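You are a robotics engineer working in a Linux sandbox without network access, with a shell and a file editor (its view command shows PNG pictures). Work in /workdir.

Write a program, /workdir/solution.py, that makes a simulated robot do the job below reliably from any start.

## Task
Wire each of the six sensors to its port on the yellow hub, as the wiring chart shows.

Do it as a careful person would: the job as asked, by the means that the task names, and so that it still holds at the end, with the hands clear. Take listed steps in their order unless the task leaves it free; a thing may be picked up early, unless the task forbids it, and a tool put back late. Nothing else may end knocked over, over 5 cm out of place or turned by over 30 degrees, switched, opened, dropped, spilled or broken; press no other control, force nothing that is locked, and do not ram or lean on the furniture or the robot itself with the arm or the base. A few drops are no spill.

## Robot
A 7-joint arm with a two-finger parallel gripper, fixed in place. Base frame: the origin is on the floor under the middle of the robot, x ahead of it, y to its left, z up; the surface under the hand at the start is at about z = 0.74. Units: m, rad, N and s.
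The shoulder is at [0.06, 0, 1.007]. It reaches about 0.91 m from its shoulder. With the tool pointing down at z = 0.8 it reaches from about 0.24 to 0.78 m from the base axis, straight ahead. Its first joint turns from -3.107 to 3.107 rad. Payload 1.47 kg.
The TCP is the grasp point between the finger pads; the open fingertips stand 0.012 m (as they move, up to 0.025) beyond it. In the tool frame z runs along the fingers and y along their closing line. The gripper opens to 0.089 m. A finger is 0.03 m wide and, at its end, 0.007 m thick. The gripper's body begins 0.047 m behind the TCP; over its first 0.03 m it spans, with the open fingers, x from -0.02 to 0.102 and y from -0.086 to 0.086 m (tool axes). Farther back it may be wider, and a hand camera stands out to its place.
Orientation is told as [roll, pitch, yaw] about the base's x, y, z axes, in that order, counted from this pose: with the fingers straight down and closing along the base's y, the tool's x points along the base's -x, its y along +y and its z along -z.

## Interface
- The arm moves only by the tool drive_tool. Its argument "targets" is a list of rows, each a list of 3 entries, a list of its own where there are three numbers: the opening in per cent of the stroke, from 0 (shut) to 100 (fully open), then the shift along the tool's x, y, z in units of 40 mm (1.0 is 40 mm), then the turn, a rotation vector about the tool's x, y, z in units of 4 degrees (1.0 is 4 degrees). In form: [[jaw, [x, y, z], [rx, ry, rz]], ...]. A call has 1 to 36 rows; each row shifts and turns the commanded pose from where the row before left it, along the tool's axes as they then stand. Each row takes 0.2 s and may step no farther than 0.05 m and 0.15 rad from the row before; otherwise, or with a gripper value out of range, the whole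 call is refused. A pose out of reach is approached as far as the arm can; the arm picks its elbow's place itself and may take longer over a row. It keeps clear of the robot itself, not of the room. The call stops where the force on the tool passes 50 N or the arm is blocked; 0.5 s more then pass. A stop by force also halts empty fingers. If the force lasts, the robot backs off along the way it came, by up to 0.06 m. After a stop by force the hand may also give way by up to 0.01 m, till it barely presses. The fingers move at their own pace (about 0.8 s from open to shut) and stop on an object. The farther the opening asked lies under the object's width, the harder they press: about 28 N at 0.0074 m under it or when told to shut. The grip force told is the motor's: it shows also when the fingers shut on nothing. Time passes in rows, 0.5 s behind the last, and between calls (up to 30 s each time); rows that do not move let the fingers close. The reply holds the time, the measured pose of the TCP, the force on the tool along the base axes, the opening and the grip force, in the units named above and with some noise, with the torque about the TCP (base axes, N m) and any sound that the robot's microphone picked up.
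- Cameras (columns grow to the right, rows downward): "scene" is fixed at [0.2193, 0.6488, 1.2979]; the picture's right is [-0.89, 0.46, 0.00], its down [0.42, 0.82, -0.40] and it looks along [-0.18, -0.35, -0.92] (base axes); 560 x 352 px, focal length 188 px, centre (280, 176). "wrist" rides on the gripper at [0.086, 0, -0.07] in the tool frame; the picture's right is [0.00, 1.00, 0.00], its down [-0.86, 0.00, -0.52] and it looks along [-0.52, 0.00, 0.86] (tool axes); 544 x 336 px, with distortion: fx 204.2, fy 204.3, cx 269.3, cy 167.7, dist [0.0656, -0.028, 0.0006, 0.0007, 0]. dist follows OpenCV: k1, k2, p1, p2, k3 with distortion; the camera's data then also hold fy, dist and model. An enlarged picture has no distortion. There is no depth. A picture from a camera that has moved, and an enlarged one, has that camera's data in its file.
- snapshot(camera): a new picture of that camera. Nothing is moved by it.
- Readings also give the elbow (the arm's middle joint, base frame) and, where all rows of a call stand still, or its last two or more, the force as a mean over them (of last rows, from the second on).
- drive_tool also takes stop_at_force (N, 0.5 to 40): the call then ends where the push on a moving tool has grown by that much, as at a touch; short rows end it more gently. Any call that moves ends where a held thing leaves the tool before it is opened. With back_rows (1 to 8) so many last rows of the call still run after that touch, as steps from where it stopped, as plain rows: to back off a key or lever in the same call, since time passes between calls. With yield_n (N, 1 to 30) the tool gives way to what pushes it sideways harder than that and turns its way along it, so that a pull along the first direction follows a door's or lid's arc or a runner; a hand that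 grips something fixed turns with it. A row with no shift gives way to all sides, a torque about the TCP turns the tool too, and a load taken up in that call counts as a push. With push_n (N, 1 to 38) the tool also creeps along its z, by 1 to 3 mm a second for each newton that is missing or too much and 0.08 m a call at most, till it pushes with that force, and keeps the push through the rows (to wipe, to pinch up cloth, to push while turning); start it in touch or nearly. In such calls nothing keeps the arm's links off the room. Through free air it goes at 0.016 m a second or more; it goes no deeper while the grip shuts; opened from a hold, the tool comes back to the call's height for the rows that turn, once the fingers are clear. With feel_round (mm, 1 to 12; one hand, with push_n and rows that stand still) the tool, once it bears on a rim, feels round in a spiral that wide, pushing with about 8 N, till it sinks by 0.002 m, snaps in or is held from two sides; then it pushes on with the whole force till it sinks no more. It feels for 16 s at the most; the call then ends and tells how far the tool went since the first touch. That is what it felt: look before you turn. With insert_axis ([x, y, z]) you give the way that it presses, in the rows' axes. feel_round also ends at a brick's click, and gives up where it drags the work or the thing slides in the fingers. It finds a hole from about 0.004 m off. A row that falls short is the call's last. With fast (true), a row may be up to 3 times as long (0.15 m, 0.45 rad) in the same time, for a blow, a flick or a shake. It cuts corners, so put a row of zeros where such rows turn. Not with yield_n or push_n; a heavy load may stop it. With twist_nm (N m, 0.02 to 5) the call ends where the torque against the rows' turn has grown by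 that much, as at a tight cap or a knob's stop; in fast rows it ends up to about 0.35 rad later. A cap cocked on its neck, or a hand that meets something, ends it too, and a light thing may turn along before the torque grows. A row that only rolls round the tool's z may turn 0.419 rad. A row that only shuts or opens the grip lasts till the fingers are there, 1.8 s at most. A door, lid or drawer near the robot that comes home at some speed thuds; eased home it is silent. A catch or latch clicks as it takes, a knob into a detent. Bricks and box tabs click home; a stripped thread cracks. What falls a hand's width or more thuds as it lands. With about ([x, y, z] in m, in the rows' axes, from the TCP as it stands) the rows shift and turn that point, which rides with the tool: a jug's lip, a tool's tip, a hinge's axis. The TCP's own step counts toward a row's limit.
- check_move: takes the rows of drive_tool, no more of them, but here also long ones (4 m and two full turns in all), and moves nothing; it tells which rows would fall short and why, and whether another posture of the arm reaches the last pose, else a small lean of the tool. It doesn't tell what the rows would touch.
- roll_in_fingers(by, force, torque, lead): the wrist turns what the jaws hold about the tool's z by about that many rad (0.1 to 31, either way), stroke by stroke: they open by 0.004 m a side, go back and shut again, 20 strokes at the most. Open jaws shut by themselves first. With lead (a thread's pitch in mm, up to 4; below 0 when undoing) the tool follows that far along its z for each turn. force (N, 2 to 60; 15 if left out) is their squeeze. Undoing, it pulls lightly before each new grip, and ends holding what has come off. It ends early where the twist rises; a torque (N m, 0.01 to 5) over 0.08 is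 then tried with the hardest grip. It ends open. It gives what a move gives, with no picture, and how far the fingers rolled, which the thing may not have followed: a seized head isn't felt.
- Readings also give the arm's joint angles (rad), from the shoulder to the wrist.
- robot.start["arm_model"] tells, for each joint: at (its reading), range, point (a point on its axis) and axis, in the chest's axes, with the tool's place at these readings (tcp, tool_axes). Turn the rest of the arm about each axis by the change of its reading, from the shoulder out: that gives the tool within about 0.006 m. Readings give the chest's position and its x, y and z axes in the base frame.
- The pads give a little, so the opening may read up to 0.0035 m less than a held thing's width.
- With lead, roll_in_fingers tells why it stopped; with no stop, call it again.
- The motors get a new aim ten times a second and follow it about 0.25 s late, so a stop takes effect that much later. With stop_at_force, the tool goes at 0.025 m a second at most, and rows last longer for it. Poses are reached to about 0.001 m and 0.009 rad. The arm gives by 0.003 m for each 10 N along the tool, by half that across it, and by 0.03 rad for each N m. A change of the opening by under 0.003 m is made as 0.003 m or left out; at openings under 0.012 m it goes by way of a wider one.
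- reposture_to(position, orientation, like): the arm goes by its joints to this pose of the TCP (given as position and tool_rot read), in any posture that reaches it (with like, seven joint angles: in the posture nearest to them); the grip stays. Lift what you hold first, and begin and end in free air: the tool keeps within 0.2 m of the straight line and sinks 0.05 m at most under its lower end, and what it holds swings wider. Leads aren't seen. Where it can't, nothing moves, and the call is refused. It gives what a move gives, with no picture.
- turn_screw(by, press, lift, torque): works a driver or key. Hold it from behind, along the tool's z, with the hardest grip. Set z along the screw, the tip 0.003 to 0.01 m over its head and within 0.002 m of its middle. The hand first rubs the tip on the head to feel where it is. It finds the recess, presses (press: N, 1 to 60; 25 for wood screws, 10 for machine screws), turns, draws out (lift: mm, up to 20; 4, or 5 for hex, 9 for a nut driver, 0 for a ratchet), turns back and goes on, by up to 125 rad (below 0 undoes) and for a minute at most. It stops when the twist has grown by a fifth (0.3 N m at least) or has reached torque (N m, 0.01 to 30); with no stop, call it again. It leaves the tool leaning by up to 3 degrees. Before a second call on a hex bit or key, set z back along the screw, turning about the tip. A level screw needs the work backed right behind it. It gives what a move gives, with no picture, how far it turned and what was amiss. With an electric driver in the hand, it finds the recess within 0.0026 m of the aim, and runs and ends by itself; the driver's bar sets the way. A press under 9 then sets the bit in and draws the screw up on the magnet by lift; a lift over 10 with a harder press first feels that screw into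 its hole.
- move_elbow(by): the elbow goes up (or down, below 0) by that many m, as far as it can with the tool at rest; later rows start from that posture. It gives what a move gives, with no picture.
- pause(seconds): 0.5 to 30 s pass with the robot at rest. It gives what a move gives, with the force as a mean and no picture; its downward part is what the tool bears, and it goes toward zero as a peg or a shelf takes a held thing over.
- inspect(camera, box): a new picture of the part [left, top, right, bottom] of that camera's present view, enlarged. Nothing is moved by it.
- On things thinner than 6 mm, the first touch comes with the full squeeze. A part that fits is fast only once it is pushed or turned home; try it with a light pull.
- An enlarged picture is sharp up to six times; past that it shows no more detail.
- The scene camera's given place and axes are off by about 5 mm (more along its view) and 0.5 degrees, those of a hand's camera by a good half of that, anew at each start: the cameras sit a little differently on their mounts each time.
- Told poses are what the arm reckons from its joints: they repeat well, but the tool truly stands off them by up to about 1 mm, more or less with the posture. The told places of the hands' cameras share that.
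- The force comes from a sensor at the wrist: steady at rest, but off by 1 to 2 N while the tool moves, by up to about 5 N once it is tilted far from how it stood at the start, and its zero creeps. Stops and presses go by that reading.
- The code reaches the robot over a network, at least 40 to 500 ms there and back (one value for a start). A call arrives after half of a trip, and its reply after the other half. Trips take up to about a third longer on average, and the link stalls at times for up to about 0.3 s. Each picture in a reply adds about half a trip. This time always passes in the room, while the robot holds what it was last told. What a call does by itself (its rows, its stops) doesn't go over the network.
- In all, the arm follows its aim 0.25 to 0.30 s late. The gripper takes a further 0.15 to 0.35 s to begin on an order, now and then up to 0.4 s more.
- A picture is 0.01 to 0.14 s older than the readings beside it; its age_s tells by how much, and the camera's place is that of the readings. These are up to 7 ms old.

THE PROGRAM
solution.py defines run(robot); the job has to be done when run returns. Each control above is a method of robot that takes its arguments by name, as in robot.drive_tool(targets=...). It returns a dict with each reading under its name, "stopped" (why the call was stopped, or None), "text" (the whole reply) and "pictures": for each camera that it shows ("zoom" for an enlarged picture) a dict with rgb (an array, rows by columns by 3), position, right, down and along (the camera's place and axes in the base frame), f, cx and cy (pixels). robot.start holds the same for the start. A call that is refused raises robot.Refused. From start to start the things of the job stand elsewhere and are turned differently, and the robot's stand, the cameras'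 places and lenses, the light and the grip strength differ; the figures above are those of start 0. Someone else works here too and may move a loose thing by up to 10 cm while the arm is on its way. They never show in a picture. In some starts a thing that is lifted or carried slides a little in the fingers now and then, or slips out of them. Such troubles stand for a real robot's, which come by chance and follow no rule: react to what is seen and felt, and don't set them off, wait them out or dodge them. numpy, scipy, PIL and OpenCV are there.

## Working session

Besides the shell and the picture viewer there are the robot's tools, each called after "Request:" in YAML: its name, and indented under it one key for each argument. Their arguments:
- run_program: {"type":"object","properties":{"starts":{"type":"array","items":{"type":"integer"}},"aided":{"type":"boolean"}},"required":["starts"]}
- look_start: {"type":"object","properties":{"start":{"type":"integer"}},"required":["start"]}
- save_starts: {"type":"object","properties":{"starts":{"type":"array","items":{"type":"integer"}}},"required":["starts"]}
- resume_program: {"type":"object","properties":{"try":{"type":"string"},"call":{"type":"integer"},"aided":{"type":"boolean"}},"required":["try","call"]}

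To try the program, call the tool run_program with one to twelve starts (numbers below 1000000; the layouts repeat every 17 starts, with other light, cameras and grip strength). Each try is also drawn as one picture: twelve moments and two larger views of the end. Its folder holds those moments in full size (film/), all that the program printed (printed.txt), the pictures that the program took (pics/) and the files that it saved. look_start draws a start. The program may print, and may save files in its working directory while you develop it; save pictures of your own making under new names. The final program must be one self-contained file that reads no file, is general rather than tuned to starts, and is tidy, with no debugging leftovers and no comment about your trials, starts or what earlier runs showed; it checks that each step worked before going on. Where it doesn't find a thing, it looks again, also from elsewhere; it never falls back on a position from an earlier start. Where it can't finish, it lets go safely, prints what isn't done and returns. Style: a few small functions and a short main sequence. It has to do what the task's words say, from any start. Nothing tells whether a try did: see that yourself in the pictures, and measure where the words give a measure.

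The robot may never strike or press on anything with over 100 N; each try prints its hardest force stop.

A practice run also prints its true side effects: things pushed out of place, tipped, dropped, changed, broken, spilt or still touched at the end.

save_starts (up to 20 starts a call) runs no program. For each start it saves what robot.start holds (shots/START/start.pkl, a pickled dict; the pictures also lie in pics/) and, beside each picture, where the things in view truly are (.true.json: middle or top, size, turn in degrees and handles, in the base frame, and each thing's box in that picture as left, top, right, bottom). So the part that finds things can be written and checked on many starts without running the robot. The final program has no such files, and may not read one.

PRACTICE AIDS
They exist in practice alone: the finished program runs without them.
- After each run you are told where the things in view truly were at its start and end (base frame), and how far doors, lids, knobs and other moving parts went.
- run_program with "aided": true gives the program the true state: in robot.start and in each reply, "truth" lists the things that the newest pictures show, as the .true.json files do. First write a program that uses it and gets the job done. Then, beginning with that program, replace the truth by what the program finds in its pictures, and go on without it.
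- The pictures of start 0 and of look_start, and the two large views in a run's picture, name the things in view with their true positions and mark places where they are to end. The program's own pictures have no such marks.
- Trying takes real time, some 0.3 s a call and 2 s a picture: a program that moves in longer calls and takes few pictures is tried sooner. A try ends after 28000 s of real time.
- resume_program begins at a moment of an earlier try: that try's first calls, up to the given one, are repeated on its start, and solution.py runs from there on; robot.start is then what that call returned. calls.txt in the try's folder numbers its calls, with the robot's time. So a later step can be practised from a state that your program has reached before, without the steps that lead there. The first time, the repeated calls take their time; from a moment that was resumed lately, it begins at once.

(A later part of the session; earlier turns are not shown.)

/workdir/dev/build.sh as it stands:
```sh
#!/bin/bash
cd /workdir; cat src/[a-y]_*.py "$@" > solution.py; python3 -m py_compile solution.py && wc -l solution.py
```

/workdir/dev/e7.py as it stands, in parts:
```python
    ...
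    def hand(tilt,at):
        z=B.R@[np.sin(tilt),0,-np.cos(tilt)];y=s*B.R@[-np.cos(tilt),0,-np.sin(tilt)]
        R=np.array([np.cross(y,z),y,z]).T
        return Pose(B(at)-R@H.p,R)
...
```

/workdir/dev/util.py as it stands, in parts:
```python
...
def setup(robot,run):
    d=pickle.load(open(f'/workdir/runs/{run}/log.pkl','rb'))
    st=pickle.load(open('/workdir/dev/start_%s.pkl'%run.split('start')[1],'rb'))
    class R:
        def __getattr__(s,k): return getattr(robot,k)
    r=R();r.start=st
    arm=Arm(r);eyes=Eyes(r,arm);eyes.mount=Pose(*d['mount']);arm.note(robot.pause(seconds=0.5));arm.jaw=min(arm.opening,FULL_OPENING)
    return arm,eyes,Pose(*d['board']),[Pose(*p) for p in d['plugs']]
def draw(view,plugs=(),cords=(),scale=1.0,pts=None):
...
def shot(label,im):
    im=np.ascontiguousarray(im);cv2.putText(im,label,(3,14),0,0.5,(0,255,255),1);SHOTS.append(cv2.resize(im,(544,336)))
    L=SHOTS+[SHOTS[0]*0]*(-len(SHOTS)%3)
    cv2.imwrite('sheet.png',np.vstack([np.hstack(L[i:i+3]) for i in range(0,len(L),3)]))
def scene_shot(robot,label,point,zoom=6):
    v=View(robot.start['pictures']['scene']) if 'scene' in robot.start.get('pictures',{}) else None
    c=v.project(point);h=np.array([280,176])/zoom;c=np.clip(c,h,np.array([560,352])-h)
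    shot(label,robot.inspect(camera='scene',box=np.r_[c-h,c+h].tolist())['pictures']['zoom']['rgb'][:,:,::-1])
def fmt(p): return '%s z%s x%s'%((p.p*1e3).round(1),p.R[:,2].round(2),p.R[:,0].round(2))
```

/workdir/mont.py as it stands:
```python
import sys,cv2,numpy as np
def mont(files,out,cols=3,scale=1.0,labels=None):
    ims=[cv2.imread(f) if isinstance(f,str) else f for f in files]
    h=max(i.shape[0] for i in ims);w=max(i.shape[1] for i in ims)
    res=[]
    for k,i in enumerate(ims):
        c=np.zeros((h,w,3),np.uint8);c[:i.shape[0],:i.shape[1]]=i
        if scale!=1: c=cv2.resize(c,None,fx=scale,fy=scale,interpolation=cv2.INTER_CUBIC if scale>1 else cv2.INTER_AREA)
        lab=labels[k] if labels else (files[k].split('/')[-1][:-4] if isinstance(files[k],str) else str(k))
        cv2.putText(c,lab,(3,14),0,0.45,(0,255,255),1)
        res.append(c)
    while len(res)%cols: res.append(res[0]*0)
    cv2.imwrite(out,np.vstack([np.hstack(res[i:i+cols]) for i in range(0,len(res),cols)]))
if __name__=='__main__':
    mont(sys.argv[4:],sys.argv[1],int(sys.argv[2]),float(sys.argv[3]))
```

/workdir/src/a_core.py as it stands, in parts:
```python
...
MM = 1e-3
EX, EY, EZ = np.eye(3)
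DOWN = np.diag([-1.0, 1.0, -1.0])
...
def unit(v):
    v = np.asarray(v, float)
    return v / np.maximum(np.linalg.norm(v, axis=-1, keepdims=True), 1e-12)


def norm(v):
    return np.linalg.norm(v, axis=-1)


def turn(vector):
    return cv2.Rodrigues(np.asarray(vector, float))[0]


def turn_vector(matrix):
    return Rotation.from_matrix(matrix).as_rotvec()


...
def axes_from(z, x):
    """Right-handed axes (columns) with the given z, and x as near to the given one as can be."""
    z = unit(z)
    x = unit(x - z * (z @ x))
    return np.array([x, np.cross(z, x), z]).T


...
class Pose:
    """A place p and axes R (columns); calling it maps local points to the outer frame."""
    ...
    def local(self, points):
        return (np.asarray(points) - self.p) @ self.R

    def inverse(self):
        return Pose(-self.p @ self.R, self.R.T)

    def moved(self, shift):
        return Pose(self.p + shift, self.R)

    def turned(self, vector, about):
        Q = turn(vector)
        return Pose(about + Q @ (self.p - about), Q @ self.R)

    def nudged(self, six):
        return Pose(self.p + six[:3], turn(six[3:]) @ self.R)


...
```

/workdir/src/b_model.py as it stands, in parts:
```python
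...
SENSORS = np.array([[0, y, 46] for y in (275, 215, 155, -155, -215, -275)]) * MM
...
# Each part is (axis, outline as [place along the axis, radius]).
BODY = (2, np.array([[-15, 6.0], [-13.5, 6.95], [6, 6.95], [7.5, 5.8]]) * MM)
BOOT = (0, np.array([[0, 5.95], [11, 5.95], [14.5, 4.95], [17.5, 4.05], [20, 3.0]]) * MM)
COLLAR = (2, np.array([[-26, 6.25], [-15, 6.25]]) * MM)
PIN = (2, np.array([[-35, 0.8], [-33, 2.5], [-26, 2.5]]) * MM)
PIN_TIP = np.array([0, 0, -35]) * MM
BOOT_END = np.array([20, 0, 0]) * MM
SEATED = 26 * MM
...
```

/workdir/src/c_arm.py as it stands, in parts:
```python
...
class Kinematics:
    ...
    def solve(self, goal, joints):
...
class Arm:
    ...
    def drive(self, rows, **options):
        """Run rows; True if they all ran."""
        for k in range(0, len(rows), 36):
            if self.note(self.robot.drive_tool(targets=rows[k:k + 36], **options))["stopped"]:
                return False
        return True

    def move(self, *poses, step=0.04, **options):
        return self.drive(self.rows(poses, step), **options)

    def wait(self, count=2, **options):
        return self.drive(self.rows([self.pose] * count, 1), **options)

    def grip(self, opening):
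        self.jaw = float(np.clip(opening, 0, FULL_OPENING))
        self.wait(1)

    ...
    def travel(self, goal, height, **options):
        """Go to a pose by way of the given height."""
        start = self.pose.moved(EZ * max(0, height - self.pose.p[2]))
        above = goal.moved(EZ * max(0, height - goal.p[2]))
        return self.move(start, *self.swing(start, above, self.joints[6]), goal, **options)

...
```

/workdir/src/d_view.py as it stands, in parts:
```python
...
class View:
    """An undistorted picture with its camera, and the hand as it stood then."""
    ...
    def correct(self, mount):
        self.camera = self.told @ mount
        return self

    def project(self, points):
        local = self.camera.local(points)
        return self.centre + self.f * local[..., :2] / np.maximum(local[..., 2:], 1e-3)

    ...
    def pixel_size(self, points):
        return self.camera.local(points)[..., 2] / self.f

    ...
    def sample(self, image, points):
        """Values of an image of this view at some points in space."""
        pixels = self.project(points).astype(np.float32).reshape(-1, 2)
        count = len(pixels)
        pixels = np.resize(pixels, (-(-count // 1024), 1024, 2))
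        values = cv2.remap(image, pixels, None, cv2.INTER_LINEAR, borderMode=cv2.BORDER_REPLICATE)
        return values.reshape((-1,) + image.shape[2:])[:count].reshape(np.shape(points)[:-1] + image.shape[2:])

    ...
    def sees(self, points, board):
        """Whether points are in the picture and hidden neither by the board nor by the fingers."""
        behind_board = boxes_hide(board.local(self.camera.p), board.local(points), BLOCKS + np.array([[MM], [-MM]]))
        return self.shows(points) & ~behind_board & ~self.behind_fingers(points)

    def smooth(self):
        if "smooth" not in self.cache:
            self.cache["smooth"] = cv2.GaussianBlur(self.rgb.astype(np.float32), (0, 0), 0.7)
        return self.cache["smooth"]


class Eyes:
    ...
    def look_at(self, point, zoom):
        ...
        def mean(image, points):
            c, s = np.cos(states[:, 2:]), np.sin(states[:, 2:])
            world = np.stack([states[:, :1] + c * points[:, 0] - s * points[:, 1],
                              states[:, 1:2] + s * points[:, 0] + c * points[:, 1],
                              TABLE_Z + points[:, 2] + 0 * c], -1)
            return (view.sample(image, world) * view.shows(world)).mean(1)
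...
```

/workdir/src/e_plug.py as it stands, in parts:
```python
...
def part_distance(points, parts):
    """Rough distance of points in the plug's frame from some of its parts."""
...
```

Request:
resume_program:
  try: "007_start5"
  call: 33

```text
start 5: the program ran to its end; ended at 95 s after 38 calls; force stops 0; side effects: white sensor lead b is still touched; picture: runs/011_start5/film.png
truly, at the start (base frame, m): yellow sensor lead middle [0.692, 0.275, 0.765]; orange sensor plug middle [0.759, 0.289, 0.746], turned 14.0 degrees; orange sensor plug middle [0.611, 0.284, 0.747], turned -168.0 degrees; white sensor lead middle [0.798, 0.102, 0.764]; orange sensor plug middle [0.755, 0.101, 0.747], turned 16.0 degrees; orange sensor plug middle [0.74, 0.037, 0.746], turned 104.0 degrees; black sensor lead middle [0.615, 0.02, 0.778]; orange sensor plug middle [0.639, -0.077, 0.762], turned 155.0 degrees; orange sensor plug middle [0.644, 0.183, 0.752], turned -125.0 degrees; green sensor lead middle [0.767, -0.101, 0.754]; orange sensor plug middle [0.681, -0.073, 0.765], turned -90.0 degrees; orange sensor plug middle [0.681, -0.127, 0.765], turned -90.0 degrees; red sensor lead middle [0.649, -0.138, 0.755]; orange sensor plug middle [0.642, -0.236, 0.757], turned 179.0 degrees; orange sensor plug middle [0.64, 0.006, 0.749], turned 18.0 degrees; purple sensor lead middle [0.645, -0.329, 0.772]
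truly, at the end (base frame, m): white sensor lead middle [0.661, -0.001, 0.792]; orange sensor plug middle [0.731, 0.006, 0.761], turned -115.0 degrees; orange sensor plug middle [0.696, -0.029, 0.824], turned -178.0 degrees; black sensor lead middle [0.616, 0.019, 0.78]; orange sensor plug middle [0.64, -0.078, 0.761], turned 155.0 degrees; orange sensor plug middle [0.643, 0.183, 0.751], turned 131.0 degrees; green sensor lead middle [0.766, -0.101, 0.754]; orange sensor plug middle [0.681, -0.073, 0.765], turned -91.0 degrees; orange sensor plug middle [0.681, -0.127, 0.765], turned -90.0 degrees; red sensor lead middle [0.648, -0.138, 0.755]; orange sensor plug middle [0.645, -0.237, 0.756], turned 179.0 degrees; orange sensor plug middle [0.64, 0.006, 0.749], turned 14.0 degrees; purple sensor lead middle [0.645, -0.329, 0.772]; orange sensor plug middle [0.711, -0.394, 0.746], turned 69.0 degrees; orange sensor plug middle [0.642, -0.366, 0.746], turned 160.0 degrees
[128.5  78.2   6.4] z[-0.95 -0.32 -0.07] x[-0.31  0.94 -0.13]
refine 1.0081879838357442 [ 0.  -0.2  0.8] z[ 0.07 -0.07  1.  ] x[ 1.    0.04 -0.06]
[ 0.0748  0.9033  0.      1.281  -0.0001  0.9571  1.3993]
None [-0.3642 -0.1178  0.0239]
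0.008 [ 0.   0.1 -0.1]
[23.5 -0.5 20. ] z[0.01 1.   0.01] x[-0.99  0.01  0.17]
0.008 [-0.1  0.1 -0.3]
lifted [23.1  0.4 20.3] z[0.02 1.   0.02] x[-0.95  0.01  0.3 ]
[-0.625  0.778  0.565  1.798 -0.956  0.326 -0.988] [ 0.6  1.4 -0.1]
[1.  0.2 0.9] [2.  0.  0.5] [-0.17, 0.03, -0.12] 0.008
[ 1.4 -0.7 -0.6] [ 3.1  0.2 -0.2] [-0.18, -0.04, -0.17] 0.008
[ 1.3 -1.  -0.6] [ 3.2 -0.3 -0.2] [-0.18, -0.07, -0.15] 0.008
[ 1.5 -0.5 -0.6] [ 3.5 -0.1 -0.3] [-0.18, -0.09, -0.15] 0.008
[ 0.6 -0.2  0.2] [ 2.5 -0.2 -0.2] [-0.18, -0.06, -0.12] 0.008
[ 1.7 -0.2  0.1] [ 3.9  0.  -0.3] [-0.17, -0.08, -0.15] 0.008
[1.5 0.2 0.6] [3.3 0.5 0.2] [-0.17, -0.06, -0.14] 0.008
[ 0.9  0.3 -0.1] [3.5 0.  0.2] [-0.14, -0.1, -0.13] 0.008
[ 1.  -0.4  0.7] [2.8 0.2 0.2] [-0.15, -0.08, -0.13] 0.008
[ 1.1 -0.3 -0.1] [ 1.3 -0.5  0.3] [-0.12, -0.05, -0.06] 0.008
[ 0.9 -0.  -0. ] [ 1.7 -1.2  0.4] [-0.03, -0.14, -0.04] 0.008
[0.7 0.5 0.3] [ 1.3 -1.1  0.3] [0.0, -0.12, -0.03] 0.008
[ 0.   0.6 -0.1] [-1.  -1.3 -0.1] [-0.01, -0.05, 0.01] 0.008
up [39.7 -1.3 -1. ] z[-0.19 -0.23 -0.95] x[-0.98  0.1   0.18]
```

View /workdir/runs/011_start5/sheet.png

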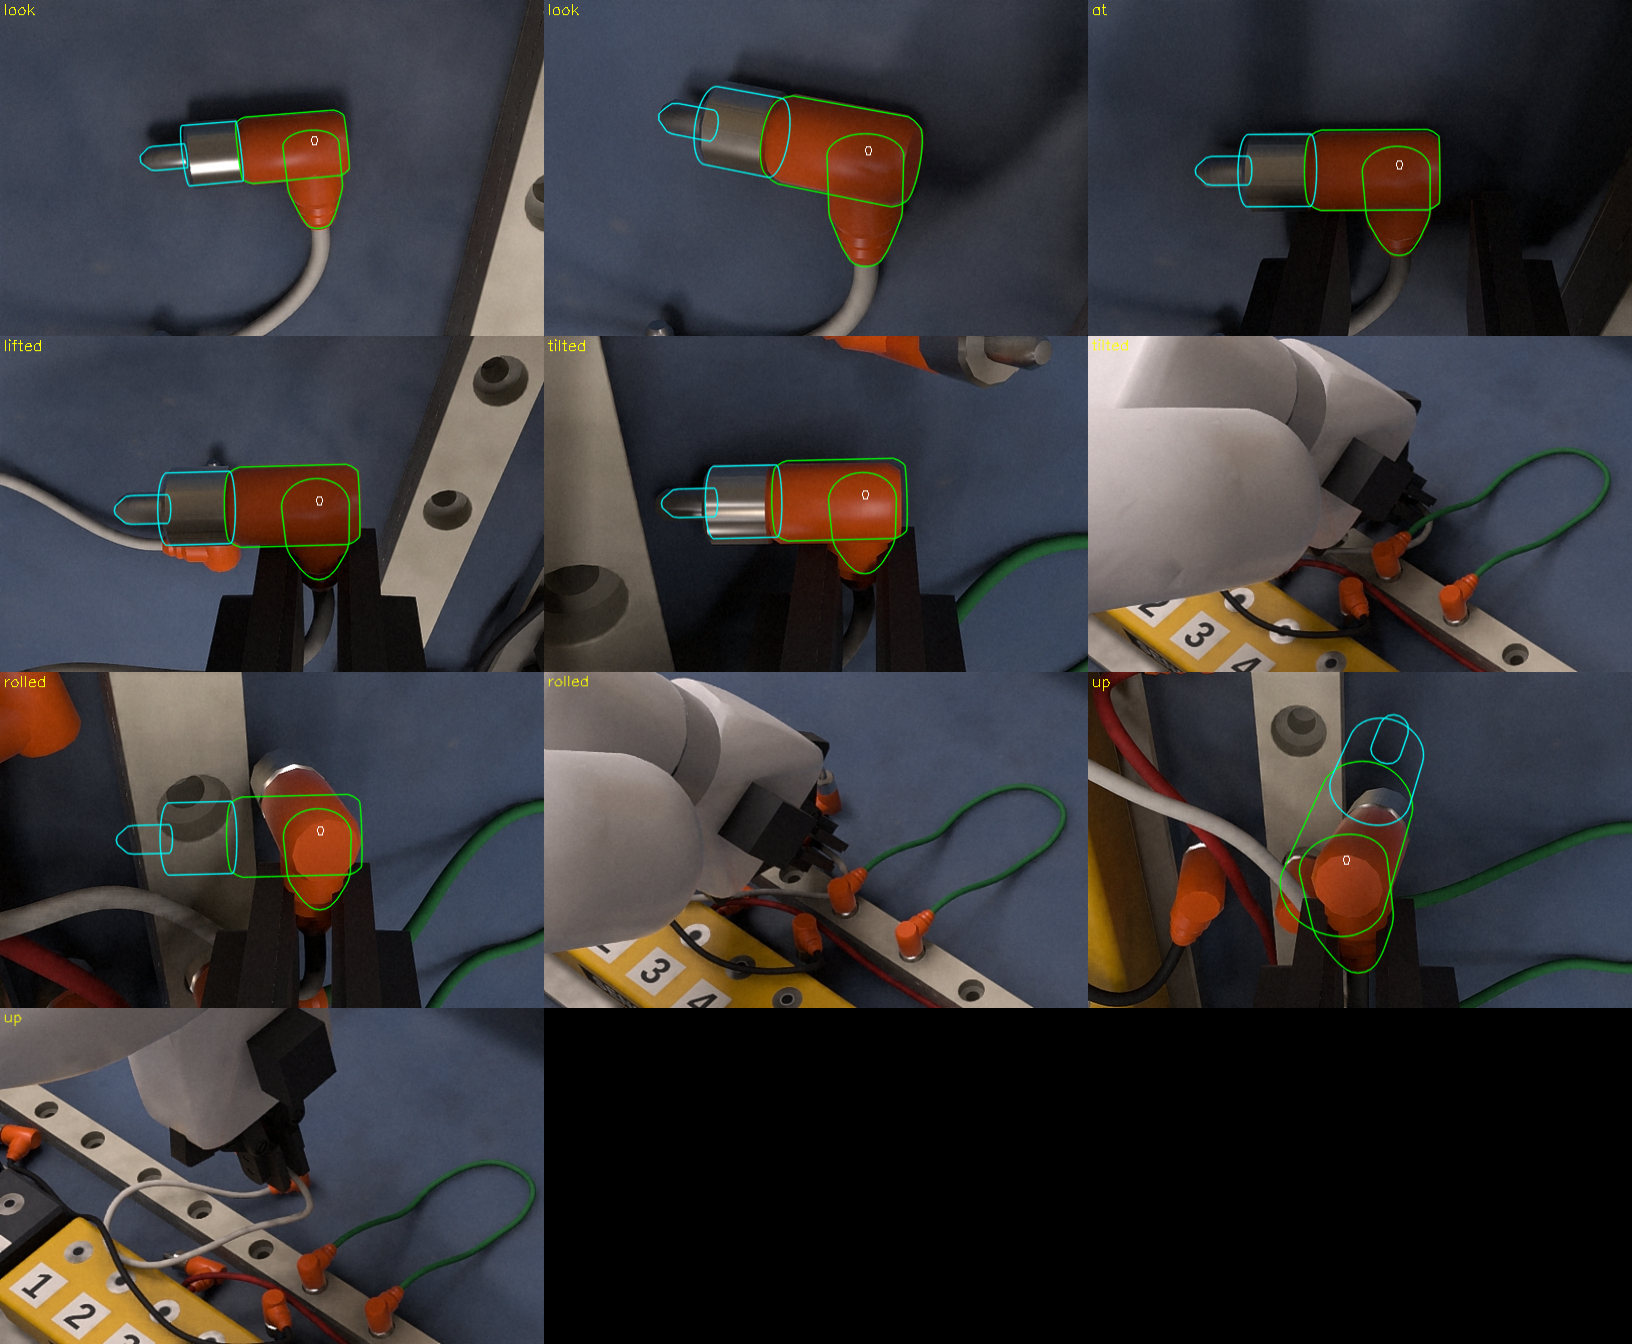

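```bash
cd /workdir; ls runs/011_start5/pics | tail -22 | tr '\n' ' '; python3 - <<'E'
import cv2,glob,numpy as np,sys
sys.path.insert(0,'.')
from mont import mont
f=sorted(glob.glob('runs/011_start5/pics/*zoom*.png'))[-10:]
g=sorted(glob.glob('runs/009_start5/pics/*zoom*.png'))[-8:]
def c(p,x,y,w=300,h=190): 
    im=cv2.imread(p)[y:y+h,x:x+w].astype(float);return np.clip(255*(im/255)**0.65,0,255).astype(np.uint8)
mont([c(f[0],100,70),c(f[1],90,70,300,210),c(f[4],90,90),c(f[8],130,90),c(f[6],130,70),c(g[2],130,50,300,280)],'v/a.png',2,2.6)
E
```

```text
041_zoom.json 041_zoom.png 046_zoom.json 046_zoom.png 048_zoom.json 048_zoom.png 053_zoom.json 053_zoom.png 059_zoom.json 059_zoom.png 064_zoom.json 064_zoom.png 065_zoom.json 065_zoom.png 078_zoom.json 078_zoom.png 079_zoom.json 079_zoom.png 086_zoom.json 086_zoom.png 087_zoom.json 087_zoom.png 
```

View /workdir/v/a.png

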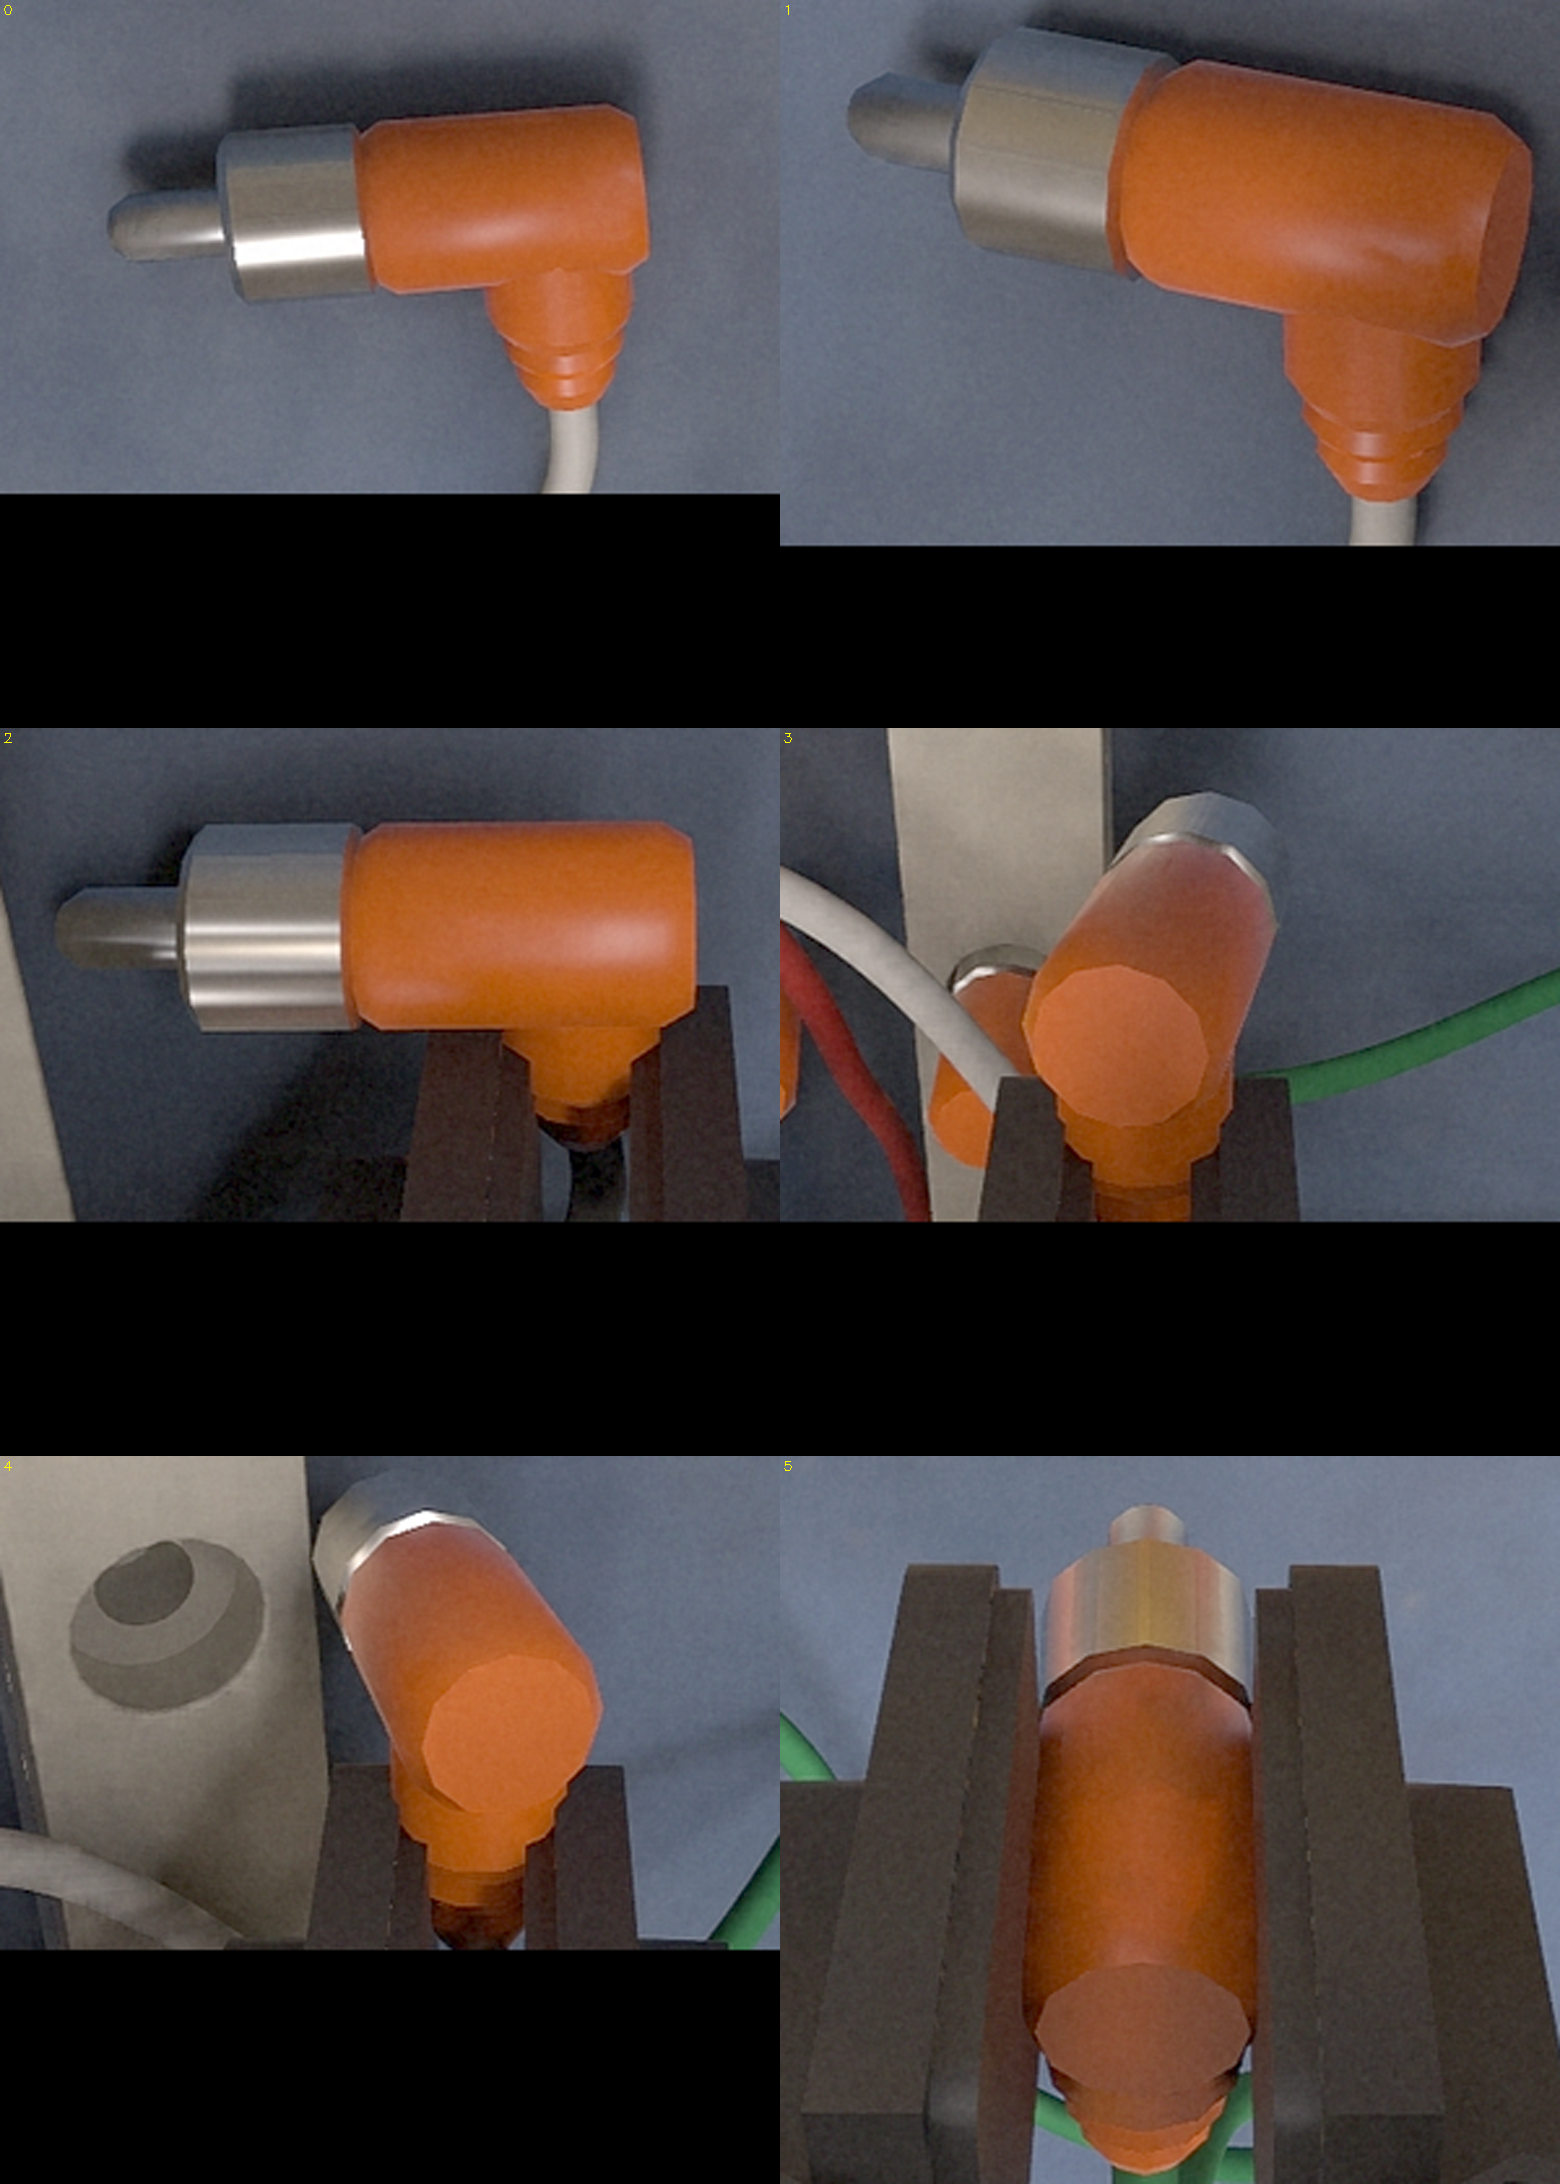

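```bash
cd /workdir; python3 - <<'E'
s=open('src/b_model.py').read()
s=s.replace("[[-15, 6.0], [-13.5, 6.95], [6, 6.95], [7.5, 5.8]]","[[-15, 6.0], [-13, 6.9], [5.3, 6.9], [7.5, 5.9]]")
s=s.replace("[[-26, 6.25], [-15, 6.25]]","[[-26.3, 6.0], [-25.3, 6.9], [-15.7, 6.9], [-15, 6.3]]")
s=s.replace("[[-35, 0.8], [-33, 2.5], [-26, 2.5]]","[[-35, 1.2], [-33, 2.7], [-26, 2.7]]")
s=s.replace("PIN_TIP =","PARTS = (BODY, BOOT, COLLAR, PIN)\nPIN_TIP =")
open('src/b_model.py','w').write(s)
E
cat > src/f_edge.py <<'E'


# ---------------------------------------------------------------- measuring a plug closely

def rim(index, along, radius, count=24):
    angles = np.arange(count) * 2 * np.pi / count
    return np.roll(np.c_[np.full(count, along), radius * np.cos(angles), radius * np.sin(angles)], index, 1)


RIMS = [np.vstack([rim(index, *ring) for ring in outline]) for index, outline in PARTS] + [rim(2, *BODY[1][-1])]


def plug_contour(plug, view, board):
    """Points on the edges of a plug that the view should show, with the outward direction of each."""
    eye, points, normals = plug.local(view.camera.p), [], []
    for corners in RIMS[:4 + int(eye[2] > 0.25 * norm(eye))]:
        hull = corners[cv2.convexHull(view.project(plug(corners)).astype(np.float32), returnPoints=False)[:, 0]]
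        sides = np.roll(hull, -1, 0) - hull
        across = np.cross(sides, unit(hull - eye))
        ends = np.cumsum(norm(across))
        marks = np.arange(0.5 * MM, ends[-1], MM)
        k = np.searchsorted(ends, marks)
        points.append(hull[k] + sides[k] * (1 - (ends[k] - marks) / norm(across[k]))[:, None])
        normals.append(unit(across[k]) * np.sign((across[k] * (hull[k] - corners.mean(0))).sum(1))[:, None])
    points, normals = np.vstack(points), np.vstack(normals)
    sight = (points + 0.3 * MM * normals)[:, None] + unit(eye - points)[:, None] * np.arange(0.5, 40, 2)[:, None] * MM
    clear = (part_distance(sight, PARTS).min(1) > 0) & view.sees(plug(points), board)
    return plug(points[clear]), normals[clear] @ plug.R.T


def edge_offsets(view, points, normals, search):
    """How far along its normal the clearest edge lies from each point, and how clear it is (0 to 1)."""
    if "log" not in view.cache:
        view.cache["log"] = np.log(view.smooth() + 12)
    cell = max(0.12 * MM, 0.6 * np.median(view.pixel_size(points)))
    steps = np.arange(-int(search / cell) - 2, int(search / cell) + 3) * cell
    profile = view.sample(view.cache["log"], points[:, None] + normals[:, None] * steps[:, None])
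    change = profile[:, 2:] - profile[:, :-2]
    slope = norm(change - 0.6 * change.mean(-1, keepdims=True))
    best = (np.sqrt(slope) * np.exp(-0.5 * (steps[1:-1] / search) ** 2))[:, 1:-1].argmax(1) + 1
    three = np.array([slope[np.arange(len(points)), best + k] for k in (-1, 0, 1)])
    fine = np.clip(0.5 * (three[0] - three[2]) / np.minimum(three[0] - 2 * three[1] + three[2], -1e-6), -1, 1)
    return steps[best + 1] + fine * cell, three[1] ** 2 / (three[1] ** 2 + 0.06 ** 2)


def fit_edges(plug, views, board, searches, belief=None):
    """Draw a plug's pose to the edges in some views; gives it with the share of its edges that are found.

    A belief is a pose, axes, and how far the shift and the turn along these may be off."""
    found = 0.0
    for search in searches:
        slopes, offsets, clear = [], [], []
        for view in views:
            points, normals = plug_contour(plug, view, board)
            if len(points) > 10:
                slopes.append(np.c_[normals, np.cross(points - plug.p, normals)])
                for values, new in zip((offsets, clear), edge_offsets(view, points, normals, search)):
                    values.append(new)
        if not slopes:
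            return plug, 0.0
        slopes, offsets, clear = np.vstack(slopes), np.concatenate(offsets), np.concatenate(clear)
        found = np.mean(clear * np.exp(-(offsets / (0.4 * MM)) ** 2))
        weight = clear / (1 + (2.5 * offsets / search) ** 2) / (1.5 * MM) ** 2
        normal, pull = slopes.T @ (slopes * weight[:, None]), slopes.T @ (offsets * weight)
        if belief is not None:
            pose, axes, spread = belief
            frame = np.kron(np.eye(2), axes)
            trust = frame @ np.diag(np.asarray(spread) ** -2.0) @ frame.T
            normal, pull = normal + trust, pull + trust @ np.r_[pose.p - plug.p, turn_vector(pose.R @ plug.R.T)]
        plug = plug.nudged(np.linalg.solve(normal + np.diag([2e5] * 3 + [30] * 3), pull))
    return plug, found


SEARCHES = np.array([2, 2, 1.5, 1.2, 1, 0.8, 0.6, 0.5, 0.5]) * MM
E
cat > dev/t3.py <<'E'
exec(open('/workdir/dev/load.py').read())
exec(open('/workdir/dev/util.py').read())
import json
def load(run,n,opening,M):
    j=json.load(open(f'/workdir/runs/{run}/pics/{n:03d}_zoom.json'));j['rgb']=cv2.imread(f'/workdir/runs/{run}/pics/{n:03d}_zoom.png')[:,:,::-1].copy()
    v=View(j);v.hand=v.told@seat.inverse();v.opening=opening;return v.correct(M)
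st=pickle.load(open('/workdir/dev/start_5.pkl','rb'))
seat=Pose(st['position'],Rotation.from_euler('xyz',st['tool_rot']).as_matrix()@DOWN).inverse()@View(st['pictures']['wrist']).told
d=pickle.load(open('/workdir/runs/007_start5/log.pkl','rb'));B=Pose(*d['board']);M=Pose(*d['mount'])
ims=[]
H0=Pose([.0235,0,.020],axes_from(EY,np.array([-1,0,.17])))
def held(v,H,rolls,pitches,spread):
    best=[]
    t=time.time()
    for r in rolls:
      for q in pitches:
        h=Pose(H.p,H.R@turn(EX*r)).turned(EY*q,H([.013,0,0]))
        bel=(v.hand@Pose(H.p,h.R),v.hand.R,spread)
        p,s=fit_edges(v.hand@h,[v],B,SEARCHES,bel);best.append((s,p))
    best.sort(key=lambda b:-b[0]);print(np.round([b[0] for b in best],2),'%.1f'%(time.time()-t))
    h=v.hand.inverse()@best[0][1];print(fmt(h),'tip',h(PIN_TIP)*1e3,'B',B.local(best[0][1](PIN_TIP))*1e3,best[0][1]([0.0065,0,-0.01375]))
    ims.append(draw(v,[best[0][1]],scale=1.5,pts=plug_contour(best[0][1],v,B)[0]));return h
sp=[.002,.0005,.002,.3,.3,.03]
for n in (53,59): held(load('011_start5',n,.008,M),H0,[0],[-.2,0,.2],sp)
for n,r in ((64,0),(78,-1.1),(86,-1.7)):
    for sg in ((1,-1) if r else (1,)): held(load('011_start5',n,.008,M),H0,sg*r+np.array([-.2,0,.2]),[-.4,-.2,0],sp)
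mont(ims,'v/a.png',3,0.7)
E
ls runs/009_start5/pics | tail -16 | grep png| tr '\n' ' ';python3 dev/t3.py
```

```text
047_zoom.png 051_zoom.png 054_zoom.png 058_zoom.png 059_zoom.png 091_zoom.png 095_zoom.png 096_zoom.png [0.67 0.66 0.65] 0.1
[23.6 -0.2 19.1] z[-0.    1.    0.02] x[-0.97 -0.01  0.24] tip [ 23.7006 -35.1681  18.4873] B [160.      85.5981   7.9623] [0.7374 0.0354 0.7461]
[0.73 0.72 0.71] 0.1
[23.5 -0.1 20.3] z[0.   1.   0.04] x[-0.99 -0.    0.12] tip [ 23.3318 -35.07    19.0466] B [159.8046  86.4111  97.0895] [0.7372 0.0362 0.8356]
[0.81 0.8  0.8  0.79 0.5  0.49 0.47 0.44 0.43] 0.2
[23.5 -0.  20.1] z[0.   1.   0.02] x[-0.99 -0.    0.14] tip [ 23.509  -35.0398  19.38  ] B [90.7957 29.1452  7.5004] [ 0.71   -0.0286  0.7556]
[0.44 0.42 0.39 0.37 0.36 0.35 0.32 0.3  0.29] 0.2
[22.7 -0.  19.3] z[0.11 0.43 0.9 ] x[-0.99 -0.    0.12] tip [ 18.9165 -15.1754 -11.999 ] B [61.7135 24.6416 70.3215] [ 0.6781 -0.0309  0.7966]
[0.74 0.73 0.73 0.7  0.44 0.43 0.43 0.41 0.33] 0.3
[24.4  0.  21. ] z[ 0.14  0.29 -0.95] x[-0.99  0.   -0.14] tip [ 19.6942 -10.0044  54.1687] B [95.3345 25.1312 13.0948] [ 0.6911 -0.0296  0.7748]
[0.5  0.49 0.46 0.43 0.42 0.41 0.4  0.35 0.31] 0.2
[23.4 -0.  20. ] z[0.15 0.16 0.98] x[-0.99  0.01  0.15] tip [ 18.1017  -5.5981 -14.1774] B [ 87.8551  24.2513 131.5301] [ 0.6909 -0.0303  0.8499]
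[0.74 0.73 0.67 0.61 0.49 0.46 0.41 0.36 0.35] 0.3
[24.2 -0.1 21. ] z[ 0.17 -0.18 -0.97] x[-0.98 -0.01 -0.17] tip [18.1808  6.2785 54.8676] B [99.8873 24.1603 62.5121] [ 0.6954 -0.0298  0.8243]
```

View /workdir/v/a.png

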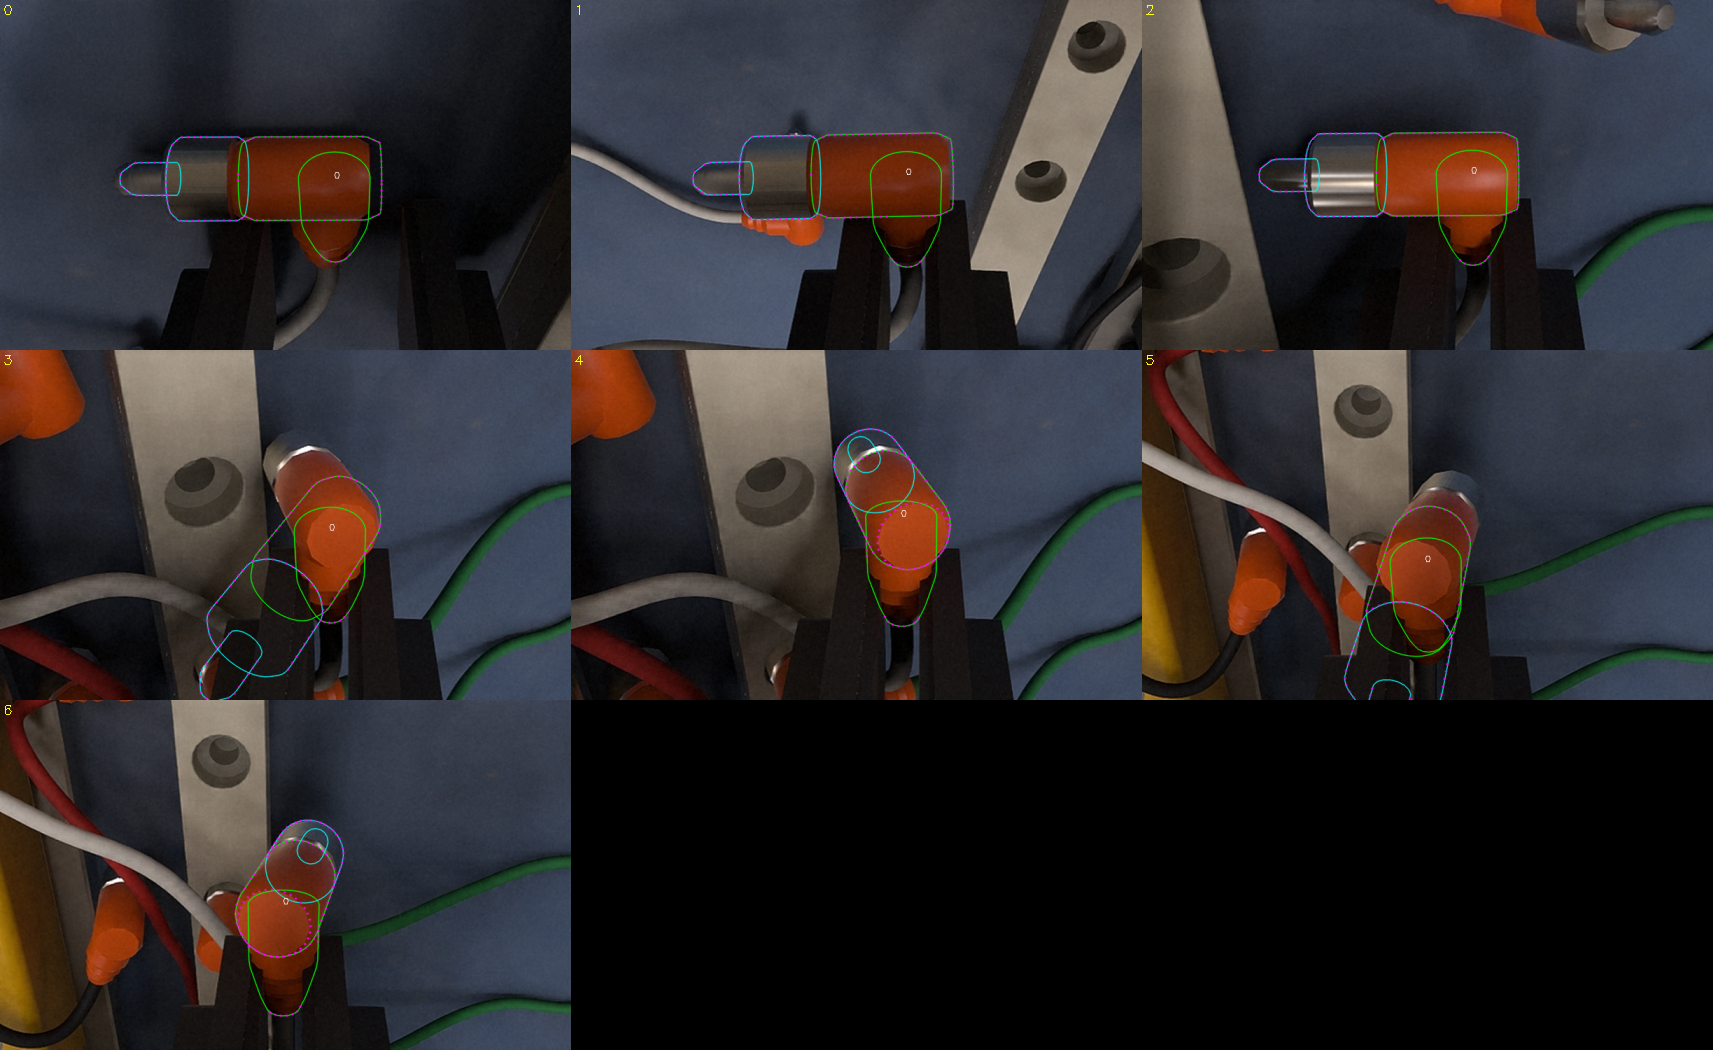

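```bash
cd /workdir; tail -2 runs/011_start5/calls.txt; cat > dev/e8.py <<'E'
def held(eyes,arm,B,H,label,rolls=(0,),pitches=(-.15,0,.15),sp=[.002,.0005,.002,.3,.3,.03]):
    v=eyes.look_at(arm.pose(H([0,0,-0.012])),4);best=[]
    for r in rolls:
      for q in pitches:
        h=Pose(H.p,H.R@turn(EX*r)).turned(EY*q,H([.013,0,0]))
        best.append(fit_edges(v.hand@h,[v],B,SEARCHES,(v.hand@Pose(H.p,h.R),v.hand.R,sp)))
    p,s=max(best,key=lambda b:b[1]);h=v.hand.inverse()@p
    print(label,'%.2f'%s,fmt(h),'tip',(B.local(p(PIN_TIP))*1e3).round(1));shot(label,draw(v,[p]));return h
def run(robot):
    arm,eyes,B,plugs=setup(robot,'007_start5');robot=arm.robot;arm.jaw=0
    H=Pose([.0242,0,.021],axes_from([.17,-.18,-.97],np.array([-.98,0,-.17])))
    goal=Pose(B(SENSORS[2]+EZ*SEATED),B.R@turn(EZ*np.pi))
    arm.travel((goal@H.inverse()).moved(EZ*.02),0.87);arm.wait(2)
    H=held(eyes,arm,B,H,'over');g=goal@H.inverse()
    arm.move(g.moved(EZ*.012));arm.wait(2);H=held(eyes,arm,B,H,'over')
    scene_shot(robot,'over',goal.p);f0=arm.force
    d=(g.R.T@-EZ/40).tolist()
    for dz in np.arange(11,-14,-1):
        arm.drive([[0,d,[0,0,0]]]+[[0,[0,0,0],[0,0,0]]]*2)
        print(dz,((arm.pose.p-g.p)*1e3).round(1),(arm.force-f0).round(1),arm.opening,[l for l in arm.reply['text'].split('\n') if l.split(':')[0] not in ('t','position','tool_rot','ft_force','mean force','moment','opening','grip_force','joint angles','elbow',"joints allow a turn about the tool's z of",'chest position','chest axes')])
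        if dz in(5,0,-5): H=held(eyes,arm,B,H,'dz%d'%dz)
        if arm.force[2]>25: break
    held(eyes,arm,B,H,'in');print(arm.pose.p)
    arm.grip(0.02);print(arm.pose.p,arm.force);arm.move(arm.pose.moved(EZ*.05));v=eyes.look_at(goal.p,4);shot('out',draw(v,[goal]))
    scene_shot(robot,'out',goal.p)
E
dev/build.sh dev/util.py dev/e8.py
```

```text
70 94.3 s inspect
71 94.7 s inspect
881 solution.py
```

Request:
resume_program:
  try: "011_start5"
  call: 71

```text
start 5: the program ran to its end; ended at 144 s after 41 calls; force stops 0; side effects: none; picture: runs/012_start5/film.png
truly, at the start (base frame, m): yellow sensor lead middle [0.692, 0.275, 0.765]; orange sensor plug middle [0.759, 0.289, 0.746], turned 14.0 degrees; orange sensor plug middle [0.611, 0.284, 0.747], turned -168.0 degrees; white sensor lead middle [0.798, 0.102, 0.764]; orange sensor plug middle [0.755, 0.101, 0.747], turned 16.0 degrees; orange sensor plug middle [0.74, 0.037, 0.746], turned 104.0 degrees; black sensor lead middle [0.615, 0.02, 0.778]; orange sensor plug middle [0.639, -0.077, 0.762], turned 155.0 degrees; orange sensor plug middle [0.644, 0.183, 0.752], turned -125.0 degrees; green sensor lead middle [0.767, -0.101, 0.754]; orange sensor plug middle [0.681, -0.073, 0.765], turned -90.0 degrees; orange sensor plug middle [0.681, -0.127, 0.765], turned -90.0 degrees; red sensor lead middle [0.649, -0.138, 0.755]; orange sensor plug middle [0.642, -0.236, 0.757], turned 179.0 degrees; orange sensor plug middle [0.64, 0.006, 0.749], turned 18.0 degrees; purple sensor lead middle [0.645, -0.329, 0.772]
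truly, at the end (base frame, m): yellow sensor lead middle [0.692, 0.275, 0.765]; orange sensor plug middle [0.611, 0.284, 0.747], turned -168.0 degrees; white sensor lead middle [0.654, 0.095, 0.773]; orange sensor plug middle [0.695, -0.012, 0.761], turned 179.0 degrees; orange sensor plug middle [0.594, 0.105, 0.798], turned 89.0 degrees; black sensor lead middle [0.615, 0.02, 0.779]; orange sensor plug middle [0.639, -0.077, 0.762], turned 155.0 degrees; orange sensor plug middle [0.643, 0.183, 0.751], turned 144.0 degrees; green sensor lead middle [0.767, -0.101, 0.754]; orange sensor plug middle [0.681, -0.073, 0.765], turned -90.0 degrees; orange sensor plug middle [0.681, -0.127, 0.765], turned -90.0 degrees; red sensor lead middle [0.649, -0.138, 0.755]; orange sensor plug middle [0.642, -0.236, 0.757], turned 179.0 degrees; orange sensor plug middle [0.64, 0.006, 0.749], turned 18.0 degrees; purple sensor lead middle [0.645, -0.329, 0.772]; orange sensor plug middle [0.711, -0.394, 0.746], turned 69.0 degrees
over 0.62 [23.1  0.3 20.3] z[ 0.08 -0.05 -1.  ] x[-1.    0.02 -0.08] tip [  1.3 159.7  57.7]
over 0.80 [22.8  0.4 20.3] z[ 0.06 -0.02 -1.  ] x[-1.    0.02 -0.06] tip [  0.9 155.7  49.6]
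11 [ 0.4  0.3 11.6] [ 0.  -0.2  0.1] 0.008 []
10 [ 0.1  0.2 10.5] [ 0.  -0.2  0.1] 0.008 []
9 [0.1 0.  9.4] [ 0.  -0.2  0.1] 0.008 []
8 [ 0.2 -0.1  8.7] [-0.4 -0.2  1. ] 0.008 []
7 [ 0.1 -0.1  8.4] [-0.6 -0.2  2.1] 0.008 []
6 [0.1 0.2 7.9] [-1.1 -0.4  3.4] 0.008 []
5 [0.1 0.2 7.4] [-1.6 -0.4  4.2] 0.008 []
dz5 0.77 [22.4  0.7 20.4] z[ 0.08 -0.05 -1.  ] x[-1.    0.02 -0.08] tip [ -0.2 154.7  44.4]
4 [0.1 0.2 7. ] [-2.2 -0.5  5.2] 0.008 []
3 [0.1 0.2 6.8] [-2.8 -0.6  6.2] 0.008 []
2 [0.  0.2 6.7] [-3.8 -0.8  8.1] 0.008 []
1 [0.1 0.2 5.5] [-3.7 -0.7  8.2] 0.008 []
0 [0.1 0.2 5.1] [-4.4 -0.9  9.7] 0.008 []
dz0 0.80 [22.5  0.8 20.7] z[ 0.08 -0.04 -1.  ] x[-1.    0.02 -0.08] tip [ -0.2 154.9  41.9]
-1 [0.1 0.3 5. ] [-4.8 -0.8 10.2] 0.008 []
-2 [0.  1.2 4.3] [-5.6 -1.1 12.1] 0.008 []
-3 [0.2 1.8 3.9] [-6.2 -0.5 13.6] 0.008 []
-4 [0.2 1.8 3.7] [-6.1 -0.1 14.1] 0.008 []
-5 [0.2 1.8 3.4] [-6.6 -0.1 15.6] 0.008 []
dz-5 0.80 [22.4  0.9 20.7] z[ 0.09 -0.09 -0.99] x[-1.    0.01 -0.09] tip [ -0.2 154.7  40.3]
-6 [ 0.2  1.5 -0.4] [-3.8  0.8 10.4] 0.008 ['heard: snap']
-7 [ 0.2  1.7 -0.4] [-5.7 -0.8 12.7] 0.008 []
-8 [ 0.1  1.6 -0.5] [-5.1 -0.6 13.9] 0.008 []
-9 [ 0.2  1.7 -0.5] [-7.8 -1.4 16.7] 0.008 []
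-10 [ 0.2  1.7 -0.5] [-7.4 -0.9 18. ] 0.008 []
-11 [ 0.8  1.7 -0.5] [-8.4 -1.4 19.8] 0.008 []
-12 [ 1.   1.4 -1.4] [-8.5 -1.4 20.5] 0.008 []
-13 [ 1.4  1.4 -1.9] [-8.7 -1.4 20.3] 0.008 []
in 0.79 [21.6  1.  20. ] z[ 0.05 -0.1  -0.99] x[-1.    0.01 -0.05] tip [  1.9 154.   35.7]
[0.5764 0.1051 0.8286]
[0.5762 0.1049 0.8285] [-0.2  0.2  0. ]
```

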